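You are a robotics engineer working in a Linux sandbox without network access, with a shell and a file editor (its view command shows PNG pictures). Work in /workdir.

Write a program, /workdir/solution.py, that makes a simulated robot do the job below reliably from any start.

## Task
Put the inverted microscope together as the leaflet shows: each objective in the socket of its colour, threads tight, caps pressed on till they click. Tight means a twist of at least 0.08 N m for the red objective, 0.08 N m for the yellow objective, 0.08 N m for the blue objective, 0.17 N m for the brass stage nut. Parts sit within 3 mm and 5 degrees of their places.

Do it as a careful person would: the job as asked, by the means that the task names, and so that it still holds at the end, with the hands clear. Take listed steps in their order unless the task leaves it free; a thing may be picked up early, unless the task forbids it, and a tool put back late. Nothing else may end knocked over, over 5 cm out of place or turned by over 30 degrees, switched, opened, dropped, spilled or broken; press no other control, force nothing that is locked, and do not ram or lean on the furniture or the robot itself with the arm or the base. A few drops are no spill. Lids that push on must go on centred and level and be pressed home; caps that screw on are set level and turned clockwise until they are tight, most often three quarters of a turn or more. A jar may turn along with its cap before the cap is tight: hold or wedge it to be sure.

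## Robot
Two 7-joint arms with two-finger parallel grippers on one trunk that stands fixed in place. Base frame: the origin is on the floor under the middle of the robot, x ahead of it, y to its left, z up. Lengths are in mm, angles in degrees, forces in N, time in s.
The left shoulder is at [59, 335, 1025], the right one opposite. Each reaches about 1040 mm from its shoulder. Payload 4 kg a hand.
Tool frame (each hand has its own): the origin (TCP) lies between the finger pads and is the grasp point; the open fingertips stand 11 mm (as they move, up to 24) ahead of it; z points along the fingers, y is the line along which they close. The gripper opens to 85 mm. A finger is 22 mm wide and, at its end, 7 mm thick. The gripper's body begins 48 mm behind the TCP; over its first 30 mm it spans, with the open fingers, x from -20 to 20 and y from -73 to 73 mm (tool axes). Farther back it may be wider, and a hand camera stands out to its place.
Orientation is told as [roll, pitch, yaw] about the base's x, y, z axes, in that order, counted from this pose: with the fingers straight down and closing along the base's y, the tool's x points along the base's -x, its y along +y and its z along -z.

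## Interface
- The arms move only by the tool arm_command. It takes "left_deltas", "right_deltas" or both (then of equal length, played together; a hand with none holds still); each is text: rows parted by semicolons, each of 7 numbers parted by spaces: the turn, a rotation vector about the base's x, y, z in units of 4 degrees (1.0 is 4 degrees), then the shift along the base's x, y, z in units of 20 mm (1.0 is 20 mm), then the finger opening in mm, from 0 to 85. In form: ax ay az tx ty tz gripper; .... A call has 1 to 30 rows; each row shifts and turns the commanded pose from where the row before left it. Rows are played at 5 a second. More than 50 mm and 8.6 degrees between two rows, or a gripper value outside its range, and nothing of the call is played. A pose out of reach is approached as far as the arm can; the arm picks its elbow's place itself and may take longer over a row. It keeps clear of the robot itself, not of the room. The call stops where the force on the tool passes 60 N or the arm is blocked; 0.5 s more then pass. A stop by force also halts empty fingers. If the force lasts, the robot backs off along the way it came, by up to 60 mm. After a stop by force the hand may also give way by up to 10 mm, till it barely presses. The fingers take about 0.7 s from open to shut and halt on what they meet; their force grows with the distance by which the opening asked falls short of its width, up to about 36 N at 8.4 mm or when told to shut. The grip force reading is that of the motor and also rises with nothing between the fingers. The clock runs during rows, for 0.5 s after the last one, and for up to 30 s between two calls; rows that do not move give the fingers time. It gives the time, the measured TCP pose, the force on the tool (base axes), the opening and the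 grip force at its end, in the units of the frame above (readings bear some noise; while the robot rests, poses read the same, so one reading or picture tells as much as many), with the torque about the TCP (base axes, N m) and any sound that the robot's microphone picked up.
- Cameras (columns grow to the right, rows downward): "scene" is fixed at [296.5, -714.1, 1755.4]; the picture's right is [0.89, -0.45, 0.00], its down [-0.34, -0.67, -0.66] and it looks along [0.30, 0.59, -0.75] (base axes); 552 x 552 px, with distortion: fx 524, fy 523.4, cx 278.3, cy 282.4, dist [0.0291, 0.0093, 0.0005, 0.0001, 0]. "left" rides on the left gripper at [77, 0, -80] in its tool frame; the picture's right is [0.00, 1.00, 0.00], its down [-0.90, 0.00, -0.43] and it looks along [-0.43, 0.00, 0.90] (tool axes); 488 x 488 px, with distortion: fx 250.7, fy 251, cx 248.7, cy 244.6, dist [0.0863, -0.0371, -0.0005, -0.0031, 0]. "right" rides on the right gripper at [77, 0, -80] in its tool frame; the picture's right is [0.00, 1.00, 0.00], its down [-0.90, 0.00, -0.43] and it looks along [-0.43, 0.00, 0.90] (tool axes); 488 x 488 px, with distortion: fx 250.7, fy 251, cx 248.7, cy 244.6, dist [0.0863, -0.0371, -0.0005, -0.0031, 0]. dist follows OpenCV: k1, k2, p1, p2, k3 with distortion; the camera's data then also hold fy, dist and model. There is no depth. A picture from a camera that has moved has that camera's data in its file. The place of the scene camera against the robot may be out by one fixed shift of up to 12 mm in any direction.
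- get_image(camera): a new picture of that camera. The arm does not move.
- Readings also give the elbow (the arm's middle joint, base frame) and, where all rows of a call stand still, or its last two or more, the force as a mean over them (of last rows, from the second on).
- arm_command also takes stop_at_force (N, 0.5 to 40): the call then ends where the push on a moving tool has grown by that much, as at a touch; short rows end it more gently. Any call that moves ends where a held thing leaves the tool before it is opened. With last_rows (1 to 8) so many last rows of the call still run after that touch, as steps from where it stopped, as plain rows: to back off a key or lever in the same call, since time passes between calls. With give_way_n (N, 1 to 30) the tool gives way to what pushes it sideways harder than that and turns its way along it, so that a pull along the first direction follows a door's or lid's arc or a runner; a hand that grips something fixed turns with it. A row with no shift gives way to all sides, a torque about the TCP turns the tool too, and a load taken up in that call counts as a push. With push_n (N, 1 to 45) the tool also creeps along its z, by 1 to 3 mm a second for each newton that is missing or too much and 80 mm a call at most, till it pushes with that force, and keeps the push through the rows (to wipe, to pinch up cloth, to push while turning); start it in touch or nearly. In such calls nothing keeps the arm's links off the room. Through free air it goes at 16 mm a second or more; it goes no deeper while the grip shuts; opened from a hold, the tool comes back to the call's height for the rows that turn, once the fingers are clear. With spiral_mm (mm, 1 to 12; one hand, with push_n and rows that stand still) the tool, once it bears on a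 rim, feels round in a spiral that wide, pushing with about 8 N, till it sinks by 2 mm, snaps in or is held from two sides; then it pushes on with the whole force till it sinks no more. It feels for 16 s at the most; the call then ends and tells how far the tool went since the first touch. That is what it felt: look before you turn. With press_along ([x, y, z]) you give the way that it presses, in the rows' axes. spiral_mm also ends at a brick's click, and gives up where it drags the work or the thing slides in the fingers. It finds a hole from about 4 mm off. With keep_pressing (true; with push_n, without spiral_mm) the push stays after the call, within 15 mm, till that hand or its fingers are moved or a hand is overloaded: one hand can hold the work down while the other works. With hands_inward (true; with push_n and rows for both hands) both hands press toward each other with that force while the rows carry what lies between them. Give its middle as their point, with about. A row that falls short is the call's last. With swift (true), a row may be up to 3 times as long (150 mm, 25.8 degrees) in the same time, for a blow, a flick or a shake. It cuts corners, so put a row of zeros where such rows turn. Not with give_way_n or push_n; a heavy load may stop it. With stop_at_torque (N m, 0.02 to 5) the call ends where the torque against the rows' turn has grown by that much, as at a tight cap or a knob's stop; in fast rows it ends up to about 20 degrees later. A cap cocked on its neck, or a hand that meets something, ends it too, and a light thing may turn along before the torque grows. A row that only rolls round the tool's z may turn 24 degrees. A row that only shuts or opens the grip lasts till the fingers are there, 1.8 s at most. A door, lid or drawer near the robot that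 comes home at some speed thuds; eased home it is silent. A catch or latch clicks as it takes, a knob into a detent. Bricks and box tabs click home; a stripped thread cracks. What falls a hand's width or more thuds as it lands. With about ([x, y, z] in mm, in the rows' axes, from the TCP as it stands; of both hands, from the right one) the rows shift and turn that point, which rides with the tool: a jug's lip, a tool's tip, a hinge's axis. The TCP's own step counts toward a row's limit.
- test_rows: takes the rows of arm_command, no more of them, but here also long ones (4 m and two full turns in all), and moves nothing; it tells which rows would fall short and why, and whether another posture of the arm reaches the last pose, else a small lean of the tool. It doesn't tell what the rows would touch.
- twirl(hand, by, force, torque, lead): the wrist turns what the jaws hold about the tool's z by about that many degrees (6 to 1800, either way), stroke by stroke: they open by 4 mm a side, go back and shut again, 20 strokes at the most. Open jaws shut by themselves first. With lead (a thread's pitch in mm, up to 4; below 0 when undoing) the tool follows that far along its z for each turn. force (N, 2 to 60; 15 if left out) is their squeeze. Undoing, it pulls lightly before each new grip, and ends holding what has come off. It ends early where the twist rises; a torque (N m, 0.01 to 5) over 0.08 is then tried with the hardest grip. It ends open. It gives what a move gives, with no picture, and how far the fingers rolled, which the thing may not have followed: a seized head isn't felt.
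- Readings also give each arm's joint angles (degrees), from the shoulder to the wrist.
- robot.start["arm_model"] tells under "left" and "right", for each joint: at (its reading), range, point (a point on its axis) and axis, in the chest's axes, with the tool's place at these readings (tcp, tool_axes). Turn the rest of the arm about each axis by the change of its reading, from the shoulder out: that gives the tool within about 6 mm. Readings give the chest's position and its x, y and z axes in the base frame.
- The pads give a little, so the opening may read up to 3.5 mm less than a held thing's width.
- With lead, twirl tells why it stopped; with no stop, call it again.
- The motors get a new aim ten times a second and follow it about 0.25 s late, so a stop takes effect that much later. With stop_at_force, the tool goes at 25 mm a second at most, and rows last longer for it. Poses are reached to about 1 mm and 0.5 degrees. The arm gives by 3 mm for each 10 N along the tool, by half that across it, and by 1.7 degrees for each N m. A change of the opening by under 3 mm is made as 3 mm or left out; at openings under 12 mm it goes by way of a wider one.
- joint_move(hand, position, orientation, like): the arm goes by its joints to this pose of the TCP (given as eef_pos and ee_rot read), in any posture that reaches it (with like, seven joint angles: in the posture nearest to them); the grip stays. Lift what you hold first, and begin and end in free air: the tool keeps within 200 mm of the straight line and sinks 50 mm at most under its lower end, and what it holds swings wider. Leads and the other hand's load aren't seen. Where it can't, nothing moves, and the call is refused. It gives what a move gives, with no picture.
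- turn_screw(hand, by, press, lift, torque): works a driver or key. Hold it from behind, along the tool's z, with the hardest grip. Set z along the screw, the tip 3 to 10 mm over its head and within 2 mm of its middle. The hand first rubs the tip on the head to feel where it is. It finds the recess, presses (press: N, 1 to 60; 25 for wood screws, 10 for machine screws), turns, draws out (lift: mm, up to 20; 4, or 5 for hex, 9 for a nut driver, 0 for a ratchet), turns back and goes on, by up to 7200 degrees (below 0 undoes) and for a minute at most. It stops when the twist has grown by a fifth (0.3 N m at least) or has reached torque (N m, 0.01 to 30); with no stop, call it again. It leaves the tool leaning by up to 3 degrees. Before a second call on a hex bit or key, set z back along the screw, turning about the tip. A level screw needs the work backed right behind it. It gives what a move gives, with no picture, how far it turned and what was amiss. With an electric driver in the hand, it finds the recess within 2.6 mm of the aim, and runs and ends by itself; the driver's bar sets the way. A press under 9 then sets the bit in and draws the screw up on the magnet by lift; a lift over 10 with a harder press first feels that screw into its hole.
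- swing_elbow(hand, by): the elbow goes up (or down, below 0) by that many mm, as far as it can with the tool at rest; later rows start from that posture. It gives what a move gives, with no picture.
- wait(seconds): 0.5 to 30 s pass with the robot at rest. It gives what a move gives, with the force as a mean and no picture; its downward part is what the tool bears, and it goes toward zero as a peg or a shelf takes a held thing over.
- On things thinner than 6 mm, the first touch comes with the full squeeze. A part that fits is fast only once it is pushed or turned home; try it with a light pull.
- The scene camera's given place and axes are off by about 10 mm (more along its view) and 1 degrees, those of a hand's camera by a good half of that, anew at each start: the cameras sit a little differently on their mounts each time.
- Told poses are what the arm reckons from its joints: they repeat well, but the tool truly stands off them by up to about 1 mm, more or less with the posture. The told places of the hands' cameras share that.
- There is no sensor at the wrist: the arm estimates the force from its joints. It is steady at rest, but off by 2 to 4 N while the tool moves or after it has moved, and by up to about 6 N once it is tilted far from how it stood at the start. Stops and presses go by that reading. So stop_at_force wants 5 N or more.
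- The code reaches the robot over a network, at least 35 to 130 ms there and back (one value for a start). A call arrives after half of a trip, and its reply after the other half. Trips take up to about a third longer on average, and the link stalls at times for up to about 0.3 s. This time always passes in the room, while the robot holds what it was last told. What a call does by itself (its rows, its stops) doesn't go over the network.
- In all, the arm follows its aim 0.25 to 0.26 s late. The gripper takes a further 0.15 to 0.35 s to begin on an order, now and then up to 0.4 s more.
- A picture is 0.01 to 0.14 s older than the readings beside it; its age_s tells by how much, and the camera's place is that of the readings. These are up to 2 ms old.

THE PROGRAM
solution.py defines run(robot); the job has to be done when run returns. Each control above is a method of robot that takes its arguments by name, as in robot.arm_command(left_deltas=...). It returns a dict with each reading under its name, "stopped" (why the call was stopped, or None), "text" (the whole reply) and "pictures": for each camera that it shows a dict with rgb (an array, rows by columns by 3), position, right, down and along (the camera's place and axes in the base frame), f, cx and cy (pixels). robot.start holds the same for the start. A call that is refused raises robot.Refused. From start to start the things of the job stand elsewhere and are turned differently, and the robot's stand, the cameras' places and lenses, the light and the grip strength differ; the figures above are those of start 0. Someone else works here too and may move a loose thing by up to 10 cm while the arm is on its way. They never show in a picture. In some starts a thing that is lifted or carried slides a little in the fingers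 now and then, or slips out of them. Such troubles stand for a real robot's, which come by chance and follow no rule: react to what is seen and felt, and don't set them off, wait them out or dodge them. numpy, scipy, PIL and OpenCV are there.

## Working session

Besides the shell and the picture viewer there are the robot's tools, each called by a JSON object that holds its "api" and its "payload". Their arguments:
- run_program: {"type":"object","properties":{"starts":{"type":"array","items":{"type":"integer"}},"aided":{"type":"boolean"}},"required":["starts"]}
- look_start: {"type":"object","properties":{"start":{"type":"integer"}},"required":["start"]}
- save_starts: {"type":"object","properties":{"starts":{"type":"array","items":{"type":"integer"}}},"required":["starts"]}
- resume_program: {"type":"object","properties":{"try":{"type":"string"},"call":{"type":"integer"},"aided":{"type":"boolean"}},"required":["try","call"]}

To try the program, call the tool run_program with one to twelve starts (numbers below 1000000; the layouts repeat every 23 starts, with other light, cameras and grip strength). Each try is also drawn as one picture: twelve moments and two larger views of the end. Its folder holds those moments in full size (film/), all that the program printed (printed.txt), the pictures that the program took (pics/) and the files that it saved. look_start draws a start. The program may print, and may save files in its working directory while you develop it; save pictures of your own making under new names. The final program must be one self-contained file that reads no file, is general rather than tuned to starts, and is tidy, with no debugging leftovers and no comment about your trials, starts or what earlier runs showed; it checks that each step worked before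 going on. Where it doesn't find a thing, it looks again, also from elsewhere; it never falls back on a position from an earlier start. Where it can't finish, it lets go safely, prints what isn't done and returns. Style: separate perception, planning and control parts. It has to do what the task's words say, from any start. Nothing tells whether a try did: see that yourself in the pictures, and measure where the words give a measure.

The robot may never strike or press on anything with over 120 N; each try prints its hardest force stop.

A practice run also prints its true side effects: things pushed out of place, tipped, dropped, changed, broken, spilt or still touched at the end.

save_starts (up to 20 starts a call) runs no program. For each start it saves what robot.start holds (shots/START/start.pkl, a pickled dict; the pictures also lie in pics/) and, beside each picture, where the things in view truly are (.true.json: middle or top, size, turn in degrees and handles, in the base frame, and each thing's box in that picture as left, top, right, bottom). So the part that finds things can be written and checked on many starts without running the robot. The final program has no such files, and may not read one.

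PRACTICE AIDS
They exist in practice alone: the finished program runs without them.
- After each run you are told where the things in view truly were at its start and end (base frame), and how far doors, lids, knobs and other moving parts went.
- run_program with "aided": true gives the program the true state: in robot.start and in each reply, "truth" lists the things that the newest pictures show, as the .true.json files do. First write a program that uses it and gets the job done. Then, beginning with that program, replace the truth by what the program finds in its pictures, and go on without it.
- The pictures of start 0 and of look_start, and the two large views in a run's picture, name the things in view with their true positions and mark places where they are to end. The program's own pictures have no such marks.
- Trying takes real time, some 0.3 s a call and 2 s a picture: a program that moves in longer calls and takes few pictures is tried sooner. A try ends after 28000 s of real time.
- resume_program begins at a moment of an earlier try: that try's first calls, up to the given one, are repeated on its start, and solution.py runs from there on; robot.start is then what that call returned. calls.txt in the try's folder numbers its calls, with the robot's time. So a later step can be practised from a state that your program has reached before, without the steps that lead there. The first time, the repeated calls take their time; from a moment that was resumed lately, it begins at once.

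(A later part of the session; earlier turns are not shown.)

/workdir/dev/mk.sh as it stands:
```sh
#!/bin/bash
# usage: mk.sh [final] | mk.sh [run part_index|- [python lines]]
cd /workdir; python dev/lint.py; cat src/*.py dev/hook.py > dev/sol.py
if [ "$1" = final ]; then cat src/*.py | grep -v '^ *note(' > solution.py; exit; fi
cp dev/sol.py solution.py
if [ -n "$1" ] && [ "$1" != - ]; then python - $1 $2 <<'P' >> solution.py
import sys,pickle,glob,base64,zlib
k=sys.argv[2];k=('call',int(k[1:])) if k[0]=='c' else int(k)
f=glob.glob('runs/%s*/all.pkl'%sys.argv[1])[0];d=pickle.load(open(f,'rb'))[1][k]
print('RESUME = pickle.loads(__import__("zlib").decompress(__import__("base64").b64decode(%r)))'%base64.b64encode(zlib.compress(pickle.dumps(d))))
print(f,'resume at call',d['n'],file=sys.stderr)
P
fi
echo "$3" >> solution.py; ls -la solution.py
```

```bash
cd /workdir; ls src; wc -l src/*
```

```text
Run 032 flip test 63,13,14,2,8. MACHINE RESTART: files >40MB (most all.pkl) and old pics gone
032: flips recovered, but start 8 misjudged upright eyecup twice -> EDITED closer look_round(112), eased() in route
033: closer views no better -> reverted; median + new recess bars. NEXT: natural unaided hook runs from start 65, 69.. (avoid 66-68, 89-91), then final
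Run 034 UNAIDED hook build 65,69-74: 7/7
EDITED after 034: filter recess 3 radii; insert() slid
0_head.py
1_models.py
2_perception.py
3_planning.py
4_control.py
5_job.py
   148 src/0_head.py
   398 src/1_models.py
   519 src/2_perception.py
   346 src/3_planning.py
   216 src/4_control.py
   489 src/5_job.py
  2116 total
```

```bash
cd /workdir; ls runs | tail -10; cat runs/035_start80/printed.txt; grep -n -i -A12 "ring" runs/035_start80/notes.txt | head -80; cat runs/035_start77/printed.txt; grep -n -B6 -A6 shades runs/035_start77/notes.txt
```

```text
034_start72
034_start73
034_start74
035_start75
035_start76
035_start77
035_start78
035_start79
035_start80
035_start81
blue dish ring: it does not sit in its place
The microscope is assembled.
83:== 7 blue dish ring call 387 t 1064.7
84-   step at call 387
85-   plan left 10.00 16.84 -13.04 0 4.24 13.30
86-   close look 1.00 [641.98 581.4  900.02] [-0.05 -0.53]
87-   width 51.80 39.0
88-   in hand 0.84 0.93 [-0.16  0.   -0.06] [ 0.   -0.67 -0.  ]
89-   insert 4.71 [0.48 1.17]
90-      ! 406 {'the left tool went since the first touch': [6.4, 1.3, -1.5], 'stopped in row 2 (left hand)': 'it sank and bears again, or is held from two sides; the commanded pose is now the measured one'}
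91-   after spiral 2.92 [6.02 4.22]
92-   inspect 0.19 [-1.5   0.61 -0.  ]
93-   again 0.22 [-1.48  0.61 -0.  ]
94-   easel 79.51 [15.  0.] -13
95:   trace blue dish ring 465
96:   examined blue dish ring 5 0.83 [ 690.11  178.81 1034.22] 12.14
97-     exam 475
98-   in all 0.95
99-   step at call 475
100-   righting left 52.00 13.25 -24.14 -12.00 [565.9  517.69 900.  ] 0.00
101-   width 51.10 39.1
102-   put down [-0.01  0.27  0.56]
103:   examined blue dish ring 5 0.87 [566.02 518.59 900.  ] 0.00
104-     exam 495
105-   step at call 495
106-   plan left 10.00 -7.93 -13.04 0 6.12 13.31
107-   close look 1.00 [565.67 518.29 900.  ] [-0.35 -0.3 ]
108-   width 51.10 38.4
109-   in hand 0.76 0.95 [-0.16  0.   -0.17] [ 0.   -0.23 -0.  ]
110-   insert -0.21 [0.12 0.03]
111-   inspect 1.00 [0.3  0.17 0.  ]
112-== 8 pink culture dish call 511 t 1298.6
113-   step at call 511
114-   plan left 10.00 6.79 -12.97 0 4.23 20.14
115-   close look 1.00 [700.87 475.93 900.03] [ 0.2  -0.35]
red objective: the left arm was stopped: stopped in row 6 (left hand): the held thing left the tool; the commanded pose is now the measured one
green filter: the right arm was stopped: stopped in row 20 (right hand): the held thing left the tool; the commanded pose is now the measured one
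The microscope is assembled.
171-   width 32.00 38.9
172-      ! 622 {'heard': 'thud', 'stopped in row 20 (right hand)': 'the held thing left the tool; the commanded pose is now the measured one'}
173-   back out  the right arm was stopped: stopped in row 20 (right hand): the held thing left the tool; the commanded pose is now the measured one
174-   easel 80.65 [-57.5   0. ] -7
175-   found green filter 1.00 [ 669.41 -405.78  900.05]
176-   trace green filter 642
177:   shades [255 181  43 155 191]
178-   examined green filter 5 0.76 [ 669.59 -406.03  900.  ] 0.00
179-     exam 653
180-   in all 0.82
181-   step at call 653
182-   plan right 35.00 15.42 31.05 0 4.88 31.05
183-   close look 1.00 [ 670.02 -406.05  900.  ] [ 0.43 -0.02]
```

```bash
cd /workdir/dev && ./mk.sh final; cd .. ; awk 'length>120' solution.py; grep -n note solution.py; python -c "import solution"; wc solution.py
```

```text
  2094  13475 106565 solution.py
```

```bash
cd /workdir && sed -n 1,545p solution.py
```

```text
"""Assemble the inverted microscope in the order of its leaflet.

The file has five parts: the models of the kit and of the hand, perception (edge models fitted to
pictures), planning (reach, clearance, grasps and routes), control (arm moves and contact skills)
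and the job, which takes the steps one by one and checks each.

Lengths are in mm and angles in degrees. Poses are 4 x 4 matrices in the robot's base frame.
"""
import itertools
import time
from contextlib import suppress
from dataclasses import dataclass, field, replace
from functools import cached_property, lru_cache

import cv2
import numpy as np
from scipy.optimize import least_squares
from scipy.spatial import ConvexHull
from scipy.spatial.distance import cdist
from scipy.spatial.transform import Rotation

# ======================================================================================
# Geometry
# ======================================================================================

X, Y, Z = np.eye(3)
inv = np.linalg.inv
norm = np.linalg.norm

LIGHT, RED, YELLOW, GREEN, BLUE = 1, 2, 3, 4, 5    # paints and picture channels; negated: a lack of it
DARK, SHADE = -LIGHT, 6                            # SHADE stands for light or dark


def shift(*offset):
    pose = np.eye(4)
    pose[:3, 3] = np.ravel(offset)
    return pose


def turn(vector):
    """The pose turned by a rotation vector."""
    pose = np.eye(4)
    pose[:3, :3] = cv2.Rodrigues(np.radians(np.asarray(vector, float)))[0]
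    return pose


def twist(six):
    return shift(six[:3]) @ turn(six[3:])


def apply(pose, points):
    return np.asarray(points, float) @ pose[:3, :3].T + pose[:3, 3]


def about(frame, motion):
    """A motion given in the axes of a frame, as a motion in the outer axes."""
    return frame @ motion @ inv(frame)


def unit(vector):
    return vector / np.sqrt(np.square(vector) @ np.ones(np.shape(vector)[-1]) + 1e-18)[..., None]


def angle(a, b):
    return np.degrees(np.arccos(np.clip(unit(a) @ unit(b), -1, 1)))


def tilt(pose):
    return angle(pose[:3, 2], Z)


def bearing(vector):
    return np.degrees(np.arctan2(vector[1], vector[0]))


def difference(a, b):
    """The shift and the rotation vector that lead from pose a to pose b."""
    return b[:3, 3] - a[:3, 3], Rotation.from_matrix(b[:3, :3] @ a[:3, :3].T).as_rotvec(degrees=True)


def between(a, b, shares):
    offset, rotation = difference(a, b)
    return [shift(offset * s) @ about(shift(a[:3, 3]), turn(rotation * s)) @ a for s in shares]


def tip_onto(a, b):
    """The shortest turn that takes direction a to direction b."""
    return turn(unit(np.cross(a, b)) * angle(a, b))


@dataclass
class Solid:
    """A box, or a cylinder along z, around the origin of its pose."""
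    pose: np.ndarray
    half: np.ndarray
    round: bool = False
    paint: int = LIGHT

    @cached_property
    def ball(self):
        """The middle and the radius of a ball around it."""
        return [*self.pose[:3, 3].tolist(), norm(self.half)]

    def at(self, pose):
        return Solid(pose @ self.pose, self.half, self.round, self.paint)

    def shrunk(self, by):
        return replace(self, half=np.maximum(self.half - by, 1))

    def distance(self, points):
        local = np.abs(self.pose[:3, :3].T @ points.T - (self.pose[:3, 3] @ self.pose[:3, :3])[:, None])
        if self.round:
            local[1], local[0] = np.sqrt(local[0] ** 2 + local[1] ** 2), 0
        over = local - self.half[:, None]
        return np.sqrt((np.maximum(over, 0) ** 2).sum(0)) + np.minimum(over.max(0), 0)

    def normals(self, points):
        return unit(np.stack([self.distance(points + e) - self.distance(points - e) for e in 0.1 * np.eye(3)], 1))

    def surface(self, spacing):
        axes = [np.linspace(-1, 1, int(2 * h / spacing) + 2) for h in self.half]
        grid = np.stack(np.meshgrid(*axes), -1).reshape(-1, 3)
        grid = grid[np.abs(grid).max(1) == 1]
        if self.round:
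            grid[:, :2] = unit(grid[:, :2]) * np.abs(grid[:, :2]).max(1, keepdims=True)
        return apply(self.pose, grid * self.half)


def box(x, y, z, paint=LIGHT):
    spans = np.array([x, y, z], float)
    return Solid(shift(spans.mean(1)), np.abs(spans[:, 1] - spans[:, 0]) / 2, False, paint)


def cylinder(radius, low, high, x=0, y=0, paint=LIGHT):
    return Solid(shift(x, y, (low + high) / 2), np.array([radius, radius, (high - low) / 2]), True, paint)


def gap(points, berths, solids, enough=30):
    """The least distance from points to solids, less the points' berths; at most `enough`."""
    least, berths = enough, np.broadcast_to(berths, len(points))
    balls = np.reshape([solid.ball for solid in solids], (-1, 4))
    bounds = cdist(balls[:, :3], points) - berths
    for i in np.flatnonzero(bounds.min(1) < balls[:, 3] + least):
        near = bounds[i] < balls[i, 3] + least
        least = (solids[i].distance(points[near]) - berths[near]).min(initial=least)
    return least


# ======================================================================================
# Models
# ======================================================================================

SIGHTS = unit(box(*[(-1, 1)] * 3).surface(0.26))   # directions all round
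FAR, ANY, NEAR = 1, 0, -1                          # the side of a face on which its edge shows


@dataclass
class Edges:
    """Sample points on outlines: where, along what, which way is out, and how they show."""
    point: np.ndarray
    along: np.ndarray
    out: np.ndarray
    channel: np.ndarray
    side: np.ndarray

    def at(self, pose):
        axes = pose[:3, :3].T
        return Edges(apply(pose, self.point), self.along @ axes, self.out @ axes, self.channel, self.side)

    def __getitem__(self, chosen):
        return Edges(*(column[chosen] for column in vars(self).values()))

    def __len__(self):
        return len(self.point)


def join(*edges):
    return Edges(*(np.concatenate(columns) for columns in zip(*(vars(e).values() for e in edges))))


def circle(radius, z, channel, side=ANY, x=0, y=0, count=32):
    angles = np.arange(count) * 2 * np.pi / count
    out = np.stack([np.cos(angles), np.sin(angles), np.zeros(count)], 1)
    return Edges(out * radius + [x, y, z], np.cross(Z, out), out, np.full(count, channel), np.full(count, side))


def line(a, b, out, channel, side=ANY, count=10):
    a, b, each = np.array(a, float), np.array(b, float), np.ones((count, 1))
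    points = a + (b - a) * np.linspace(0.1, 0.9, count)[:, None]
    return Edges(points, each * unit(b - a), each * out, np.full(count, channel), np.full(count, side))


def rectangle(x, half_x, half_y, z, channel, side=ANY):
    corners = [np.array([x + i * half_x, j * half_y, z]) for i, j in ((1, -1), (1, 1), (-1, 1), (-1, -1))]
    return join(*(line(corners[i], corners[(i + 1) % 4], out, channel, side)
                  for i, out in enumerate((X, Y, -X, -Y))))


@dataclass
class Grip:
    """Where the pads take a part: between two heights, on a vertical line at x."""
    width: float
    low: float
    high: float
    x: float = 0
    headings: tuple = (0,)
    lean: int = 65           # how far the tool may lean from the part's axis
    squeeze: float = 12      # how much less than its width the jaws are asked for
    give: float = 0          # how much narrower that makes it
    through: bool = False    # whether one finger goes through a hole in it

    @property
    def shut(self):
        """The opening that is asked for to hold it."""
        return max(self.width - self.squeeze, 0)

    @property
    def wide(self):
        """The opening on the way to the part."""
        return self.width + 16

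    @property
    def loose(self):
        """The opening that lets it go."""
        return self.width + 9

    def fits(self, opening):
        return self.width - self.give - 5 < opening < self.width + 4


@dataclass(eq=False)
class Kind:
    """The shape and looks of a part. Its origin is under its middle, z is the way it lifts off."""
    name: str
    solids: list
    edges: Edges
    grips: list = ()         # the best first
    walls: tuple = ()        # (cylinder, channel) pairs whose side outlines show
    marks: tuple = ()        # edges of hollows, which tell which way up it lies
    patches: tuple = ()      # solids within which its skin has another paint
    pallor: float = 0.1      # how surely its light faces still look light in the shade
    recess: tuple = ()       # where only that tells its top: its least shade, its radius, and radii beside it
    opaque: bool = False     # whether its own solids are taken to hide some of its edges
    symmetry: int = 0        # how many headings look alike; 0 for a round part
    entry: float = 0         # how far above its seat it first meets its partner
    level: float = 0         # the height of its foot above the bench where it is kept
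    sag: float = 0           # how far the play of its socket lets it lean toward -x
    stand: tuple = ()        # the solids of what it is kept on
    lift: float = 24         # how far it has to rise straight from where it is kept
    fastening: str = "set"   # "set", "screw" or "click"
    drag: float = 0          # the force that it takes to slide it up to its fastening, in N
    travel: float = 0        # how far it sinks while it is fastened
    rim: float = 0           # the opening at which the fingertips bear on its top

    @cached_property
    def height(self):
        return self.hull[:, 2].max()

    @cached_property
    def radius(self):
        return norm(self.hull[:, :2], axis=1).max()

    @cached_property
    def middle(self):
        """Its centre of gravity, roughly."""
        return np.average([s.pose[:3, 3] for s in self.solids], 0, [s.half.prod() for s in self.solids])

    @cached_property
    def hull(self):
        """Points all over its solids, their corners included."""
        return np.vstack([solid.surface(max(solid.half) / 4) for solid in self.solids])

    @cached_property
    def skin(self):
        """Points scattered over its outside, their paints, and how well each shows from each of the SIGHTS."""
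        sizes, pieces = np.array([np.sqrt(s.half @ np.roll(s.half, 1)) for s in self.solids]), []
        for solid, share in zip(self.solids, sizes / sizes.sum()):
            points = np.random.default_rng(0).choice(solid.surface(1.5), int(360 * share))
            above = points + solid.normals(points)
            points = points[np.min([other.distance(above) for other in self.solids], 0) > 0]
            paints = np.full(len(points), solid.paint)
            for patch in self.patches:
                paints[patch.distance(points) < 0] = patch.paint
            rays = (points[:, None, None] + SIGHTS[:, None] * np.arange(3, 70, 5)[:, None]).reshape(-1, 3)
            room = np.min([other.distance(rays) for other in self.solids], 0).reshape(len(points), len(SIGHTS), -1)
            facing = np.clip(solid.normals(points) @ SIGHTS.T + 0.1, 0, 0.5)
            pieces.append((points, paints, facing * (room.min(2) > -1)))
        return [np.concatenate(column) for column in zip(*pieces)]

    @cached_property
    def soles(self):
        """For each side that it can rest on, the way from its middle to the ground."""
        faces = np.unique(ConvexHull(self.hull - self.middle).equations.round(4), axis=0)
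        feet = -faces[:, 3:] * faces[:, :3]
        feet = feet[(feet @ faces[:, :3].T + faces[:, 3]).max(1) < 0.05]
        if not self.symmetry:
            feet = [np.array([s * norm(foot[:2]), 0, foot[2]]) for foot in feet for s in (1, -1)]
        return [foot for i, foot in enumerate(feet) if all(angle(foot, other) > 12 for other in feet[:i])]

    @property
    def footings(self):
        """The soles from which it is taken to its place: its foot, if it can stand on that."""
        return [sole for sole in self.soles if angle(sole, -Z) < 1] or self.soles

    def flipped(self, pose):
        """A pose turned end over end."""
        return pose @ about(shift(self.middle), turn(180 * Y))

    def resting(self, sole):
        """Its pose on such a side, with its middle over the origin."""
        return shift(0, 0, norm(sole)) @ tip_onto(sole + 1e-6 * X, -Z) @ shift(-self.middle)


BENCH = 900                  # nominal height of the bench top
AXIS = 33                    # the optical axis lies this far behind the turret's middle
SOCKETS = {RED: (0, 33), YELLOW: (33, 0), BLUE: (0, -33), DARK: (-33, 0)}
RACK = box((-100, 100), (-22, 22), (-6.5, 4))    # around the middle of the four feet that stand in it
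TUBES = [shift(-46.3, y, 71.3) @ turn(-40 * Y) for y in (31, -31)]

BASE = Kind(
    "microscope base",
    [box((-140, 160), (-85, 85), (0, 58)), box((-137, -79), (-48, 48), (58, 96)),
     box((-123, -93), (-25, 25), (96, 105)), box((112, 156), (-28, 28), (58, 113.5)),
     *(cylinder(r, -y, y, paint=DARK).at(shift(-60, 0, 35) @ turn(90 * X)) for r, y in ((22, 100), (12, 113))),
     box((95, 127), (-114, 114), (0, 35)),
     cylinder(50, 58, 70.5, paint=DARK), *(cylinder(14, 70, 76, *at, paint) for paint, at in SOCKETS.items()),
     *(cylinder(r, 58, top, AXIS, y) for y in (70, -70) for r, top in ((9, 128), (3, 146.5)))],
    join(*(circle(r, 76, sign * colour, ANY, *SOCKETS[colour])
           for colour in (RED, YELLOW, BLUE) for r, sign in ((13.8, 1), (7.85, -1))),
         circle(49.4, 70.5, DARK, FAR, count=48),
         rectangle(134, 12.1, 16.1, 113.5, DARK), rectangle(134, 22.2, 28.2, 113.5, LIGHT, FAR)),
    symmetry=1)


def objective(name, colour, height):
    return Kind(
        name, [cylinder(7.5, 0, 4, paint=YELLOW), cylinder(12, 4, 14, paint=SHADE),
               cylinder(11.5, 14, height - 6, paint=colour), cylinder(11.5, height - 6, height - 4),
               cylinder(6, height - 1, height)],
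        join(circle(3.2, height, DARK), circle(11.5, height - 5.7, -colour, NEAR), circle(11.55, 14.1, colour, NEAR)),
        [Grip(23, height - 17, height - 4)], walls=((cylinder(11.5, 14, height - 10), colour),),
        marks=(circle(3.2, height, DARK),), entry=4, level=6.5, fastening="screw", travel=3)


def tube_foot(tube):
    """The far end of the ellipse in which an eyepiece tube leaves the top of the head."""
    rim, axis = circle(14.5, 0, DARK).at(tube), tube[:3, 2]
    rim = rim[rim.out[:, 0] > 0.3]
    rim.point -= np.outer(rim.point[:, 2] - 43.4, axis / axis[2])
    rim.along -= np.outer(rim.along[:, 2], axis / axis[2])
    rim.out = np.cross(unit(rim.along), Z)
    return rim


OBJECTIVES = {RED: objective("red objective", RED, 32.8),
              YELLOW: objective("yellow objective", YELLOW, 41.8),
              BLUE: objective("blue objective", BLUE, 48.8)}
STOPPER = Kind("black socket stopper", [cylinder(7.5, 0, 4, paint=DARK), cylinder(11.4, 4, 19, paint=DARK)],
               join(circle(11.3, 19, DARK, FAR), circle(11.2, 4.7, DARK, NEAR)), [Grip(22.5, 7.5, 19)],
               walls=((cylinder(11.3, 5, 19), DARK),), entry=4, level=6.5, fastening="click", travel=1.3)
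PLATE = Kind(
    "stage plate",
    [box((-55, 55), (-92, 92), (0, 7)), *(box((s * 45.8, s * 55), (-44.2, 44.2), (7, 21.5), DARK) for s in (1, -1))],
    join(circle(19.85, 7, DARK), *(circle(3.5, 7, DARK, y=y, count=12) for y in (70, -70)),
         *(line((-55, s * 92, 7), (55, s * 92, 7), s * Y, LIGHT, FAR, 16) for s in (1, -1)),
         *(line((s * 55, t * 52, 7), (s * 55, t * 92, 7), s * X, LIGHT, FAR) for s in (1, -1) for t in (1, -1)),
         *(line((s * 45.8, -44, z), (s * 45.8, 44, z), -s * X, DARK, side)
           for s in (1, -1) for z, side in ((21.5, FAR), (7, NEAR)))),
    [Grip(35, -6, 21.5, -37.5, (90, -90), 30, through=True), Grip(9.9, 8.2, 21.5, -50.3, (90, -90))],
    marks=tuple(circle(r, z, SHADE, y=y, count=int(r) + 8)
                for z in (0, 7) for r, y in ((19.85, 0), (3.5, 70), (3.5, -70))),
    symmetry=2, entry=18.5,
    level=14.2, stand=(box((-50, 50), (-68, 68), (-14, -10), BLUE),
                       *(box((-50, 50), (s * 39, s * 51), (-10, 0), BLUE) for s in (1, -1))))
NUT = Kind("brass stage nut", [cylinder(8, 0, 4, paint=YELLOW), cylinder(12.5, 4, 16, paint=YELLOW)],
           join(circle(12.35, 16, YELLOW), circle(3, 16, -YELLOW, count=16)), [Grip(24.5, 4, 16)],
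           marks=(circle(3, 0, DARK), circle(3, 16, DARK)), entry=11.5, fastening="screw", travel=6)
RING = Kind("blue dish ring", [cylinder(19.5, 0, 4.7, paint=BLUE), cylinder(26, 4.7, 15.4, paint=BLUE)],
            join(circle(26, 15.4, BLUE, FAR, count=48), circle(26, 4.7, BLUE, NEAR), circle(11.56, 11.5, -BLUE)),
            [Grip(52, 6.5, 15.4)], marks=(circle(18.6, 15.4, SHADE), circle(11.6, 0, -BLUE)),
            patches=(cylinder(11.6, -1, 17, paint=SHADE),), entry=4.7)
DISH = Kind("pink culture dish", [cylinder(18, 0, 13)],
            join(circle(18.1, 13, LIGHT, FAR), circle(18, 0, LIGHT, NEAR),
                 circle(16, 7, RED, FAR), circle(16.2, 13, RED, NEAR)),
            [Grip(36, 5.2, 13, squeeze=4.5)], marks=(circle(16, 13, SHADE),),
            patches=(cylinder(12, 7, 14, paint=RED),), entry=4)
HEAD = Kind(
    "binocular head",
    [box((-28, 28), (-48, 48), (0, 43.4)), cylinder(14.4, 43, 60.7, 11.2, paint=DARK),
     *(cylinder(15, -45, 0, paint=DARK).at(tube) for tube in TUBES)],
    join(*(line((27.9, s * 16, 43.4), (27.9, s * 47, 43.4), X, LIGHT, FAR) for s in (1, -1)),
         *(line((-5, s * 47.7, 43.4), (27, s * 47.7, 43.4), s * Y, LIGHT, FAR) for s in (1, -1)),
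         line((-27.9, -14, 43.4), (-27.9, 14, 43.4), -X, LIGHT, FAR),
         circle(14.4, 43.4, DARK, NEAR, 11.2), *(tube_foot(tube) for tube in TUBES),
         *(circle(12.1, 0, DARK, count=20).at(tube) for tube in TUBES)),
    [Grip(56, 28, 86, 0, (90, -90), 10), Grip(28.8, 45.5, 60.7, 11.2, (90, -90, 60, -60, 120, -120), 35)],
    marks=(rectangle(0, 15.3, 25.3, 0, DARK),), symmetry=1, entry=8, lift=50)
EYEPIECE = Kind("eyepiece", [cylinder(11.5, 0, 22), cylinder(15.5, 22, 46), cylinder(12.5, 46, 51.7)],
                join(circle(8.7, 51.7, BLUE), circle(8.7, 51.7, DARK, count=16)), [Grip(30.5, 28, 46)],
                marks=(circle(8.7, 51.7, BLUE),), patches=(cylinder(8.7, 51, 52, paint=BLUE),), entry=22)
CAP = Kind("red cap", [cylinder(15.1, 0, 13.6, paint=RED)],
           join(circle(15.1, 13.6, RED, FAR), circle(15.1, 0.5, RED, NEAR)), [Grip(30, 2, 13.6)],
           marks=(circle(12.2, 0, DARK),), entry=8.3, fastening="click", travel=1.2)
EYECUP = Kind("grey eyecup", [cylinder(17.5, 0, 14.7)],
              join(circle(17.66, 14.55, LIGHT), circle(13.1, 12.7, DARK)), [Grip(35, 2, 14.7, squeeze=10, give=9)],
              marks=(circle(13.1, 0, DARK, FAR), circle(13.1, 13.4, DARK), circle(15.1, 14.7, DARK)),
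              patches=(cylinder(13, -1, 16, paint=SHADE),), recess=(0.036, 15, 16),
              entry=6, fastening="click", drag=6, travel=1.2, rim=22)
PILLAR = Kind(
    "lamp pillar",
    [box((-12, 12), (-16, 16), (0, 50), SHADE), box((-15, 15), (-20, 20), (50, 179)),
     box((-75, 0), (-19, 19), (157, 179)), cylinder(28, 162, 179, -101)],
    join(circle(28.3, 179, LIGHT, FAR, -101, count=48)[7:42], circle(17.15, 179, DARK, ANY, -101),
         line((15.3, -20, 178.7), (15.3, 20, 178.7), X, LIGHT, FAR, 14),
         *(line((a, s * y, 178.6), (b, s * y, 178.6), s * Y, LIGHT, FAR)
           for s in (1, -1) for a, b, y in ((-75, -15, 19.2), (-15, 13, 20.1)))),
    [Grip(38, 158, 179, -34, lean=70)], marks=tuple(circle(17.15, z, DARK, x=-101) for z in (162, 179)),
    pallor=1, symmetry=1, entry=50,
    level=4, sag=0.5, stand=(box((-29, 29), (-33, 33), (0, 50)), box((-110, 44), (-44, 44), (-4, 0))), lift=62)
CONDENSER = Kind("condenser", [cylinder(16.7, 0, 37.5), cylinder(24.8, 37.5, 52), cylinder(20, 52, 56)],
                 join(circle(11.6, 52.1, BLUE), circle(24.9, 51.8, LIGHT, FAR)), [Grip(49.5, 38, 52)],
                 marks=(circle(11.6, 54, BLUE),), patches=(cylinder(11.6, 52, 57, paint=BLUE),), entry=37)
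FILTER = Kind("green filter", [cylinder(16, 0, 13, paint=GREEN)], circle(15.9, 13, GREEN), [Grip(32, 5, 13)],
              recess=(0.105, 11.75, 8.5, 14.5), entry=4)
LAMP = Kind("lamp house", [cylinder(25, 0, 45.3)],
            join(circle(25, 45.3, LIGHT, FAR, count=48), circle(25, 41.4, LIGHT, NEAR, count=48),
                 circle(25, 0.5, LIGHT, NEAR)),
            [Grip(50, 22, 45)], marks=(circle(20.3, 0, DARK),), patches=(cylinder(26, 26, 41, paint=DARK),),
            entry=13, fastening="click", travel=1.2)

UNSEEN = box((-200, 200), (-550, 550), (0, 180))
BENCH_TOP = box((-200, 600), (-1500, 1500), (-100, -10))     # in the frame of the microscope's base
EASEL = box((0, 300), (-380, 380), (0, 420)).at(turn(28 * Y))    # the leaflet, from the middle of its lower edge
EASEL_AT = shift(140, 300, 0)                                # as near to the base as it may stand


@dataclass(eq=False)
class Thing:
    """A part of the kit: where it is, and where it belongs on its parent."""
    kind: Kind
    parent: "Thing" = None
    seat: np.ndarray = None
    pose: np.ndarray = None
    home: np.ndarray = None                      # where it was last found standing as it is kept
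    trail: np.ndarray = None                     # its last known pose, while it is lost
    misses: list = field(default_factory=list)   # poses in which it seemed to lie, but was not got hold of
    fumbles: list = field(default_factory=list)  # poses of the tool in the grasps that came to nothing
    setbacks: int = 0
    examined: bool = False                       # whether its pose is known from a look all round
    done: bool = False
    views: list = field(default_factory=list)    # pictures of it in its final place

    @property
    def solids(self):
        return [] if self.pose is None else [s.at(self.pose) for s in self.kind.solids]

    @property
    def place(self):
        """Its pose in the finished microscope."""
        return (self.parent.pose if self.parent.done else self.parent.place) @ self.seat

    def within(self, height):
        """Whether it stands squarely in its place, or at most that high over it."""
        if self.pose is None:
            return False
        local = inv(self.place) @ self.pose
        return norm(local[:2, 3]) < 3.5 and -3.5 < local[2, 3] < height and tilt(local) < 8

    @property
    def engaged(self):
        return self.within(self.kind.entry + 2)

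    @property
    def up(self):
        """The way in which it lifts off: along the axis of its place while it may be caught there."""
        offset = apply(self.pose, self.kind.middle) - apply(self.place, self.kind.middle)
        return self.place[:3, 2] if norm(offset) < self.kind.entry + 20 else Z

    def doubt(self, pose):
        """How much less a sighting is worth for the misses at that spot."""
        return 0.06 * sum(norm((pose - miss)[:3, 3]) < 15 for miss in self.misses)

    def wariness(self, grasp):
        """How much more a grasp costs for the times that one like it came to nothing."""
        differences = (difference(self.pose @ grasp, tool) for tool in self.fumbles)
        return 10 * sum(norm(offset) < 12 and norm(rotation) < 25 for offset, rotation in differences)

    def lose(self):
        if self.pose is not None:
            self.trail, self.pose, self.examined = self.pose, None, False


def leaflet():
    """The base, and the parts in the order in which they go on."""
    base = Thing(BASE, done=True)
    turret = [Thing(STOPPER, base, shift(*SOCKETS[DARK], 72.5))]
    turret += [Thing(kind, base, shift(*SOCKETS[colour], 72.5)) for colour, kind in OBJECTIVES.items()]
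    plate = Thing(PLATE, base, shift(AXIS, 0, 128))
    nuts = [Thing(NUT, base, shift(AXIS, y, 135.7)) for y in (-70, 70)]
    ring = Thing(RING, plate, shift(0, 0, 3.1))
    dish = Thing(DISH, ring, shift(0, 0, 12))
    head = Thing(HEAD, base, shift(-108, 0, 96))
    eyepieces = [Thing(EYEPIECE, head, tube @ shift(0, 0, -22)) for tube in TUBES]
    caps = [Thing(CAP, head, shift(11.2, 0, 52.4))] + [Thing(EYECUP, e, shift(0, 0, 46)) for e in eyepieces]
    pillar = Thing(PILLAR, base, shift(134, 0, 64))
    condenser = Thing(CONDENSER, pillar, shift(-101, 0, 142))
    top = [Thing(FILTER, condenser, shift(0, 0, 52)), Thing(LAMP, condenser, shift(0, 0, 52))]
    return base, [*turret, plate, *nuts, ring, dish, head, *eyepieces, *caps, pillar, condenser, *top]


SHOULDERS = {"left": np.array([59, 335, 1025.]), "right": np.array([59, -335, 1025.])}
UPPER_ARM, FOREARM, HAND = 420.8, 314.4, 309.5
CAMERA = shift(77, 0, -80) @ turn(-25.4 * Y) @ turn(90 * Z)    # in the tool's frame
PALM = box((-20, 20), (-42, 42), (-90, -48))
OPEN = 85
PAD = 11                                                       # half a finger's width


def fingertip(opening):
    """How far the fingertips stand ahead of the TCP."""
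    return 11 + 57.15 * (np.sqrt(1 - (opening / 114.3 - 0.096) ** 2) - 0.763)


def finger_solids(opening):
    """Both fingers with their links, in the tool's frame, each with the berth it is given."""
    tip, y = fingertip(opening), opening / 2
    knuckle, pivot = np.array([0, y + 22, tip - 44]), np.array([0, 64, -88])
    link = shift(knuckle) @ tip_onto(Z, pivot - knuckle)
    finger = [(box((-PAD, PAD), (y, y + 7), (tip - 44, tip)), 0),
              (box((-8, 8), (y + 7, y + 13.5), (tip - 40, tip - 7)), 1),
              (box((-8, 8), (y + 7, y + 26), (tip - 50, tip - 38)), 2),
              (box((-14, 14), (y + 1, y + 15), (tip - 70, tip - 46)), 1),
              (box((-10, 10), (-6, 6), (0, norm(pivot - knuckle))).at(link), 3)]
    return finger + [(solid.at(turn(180 * Z)), berth) for solid, berth in finger]


@lru_cache(maxsize=None)
def hand_points(opening):
    """Points on the hand's skin in the tool's frame, and the berth that each is given."""
    body = [PALM, cylinder(40, -150, -90), cylinder(48, -350, -150),
            box((-22, 22), (-14, 14), (-35, 4)).at(CAMERA), box((40, 85), (-48, 48), (-205, -145))]
    skins = [(solid.surface(6), berth) for solid, berth in finger_solids(opening)]
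    skins += [(solid.surface(20), 10) for solid in body]
    return np.vstack([p for p, _ in skins]), np.concatenate([np.full(len(p), b) for p, b in skins])
```

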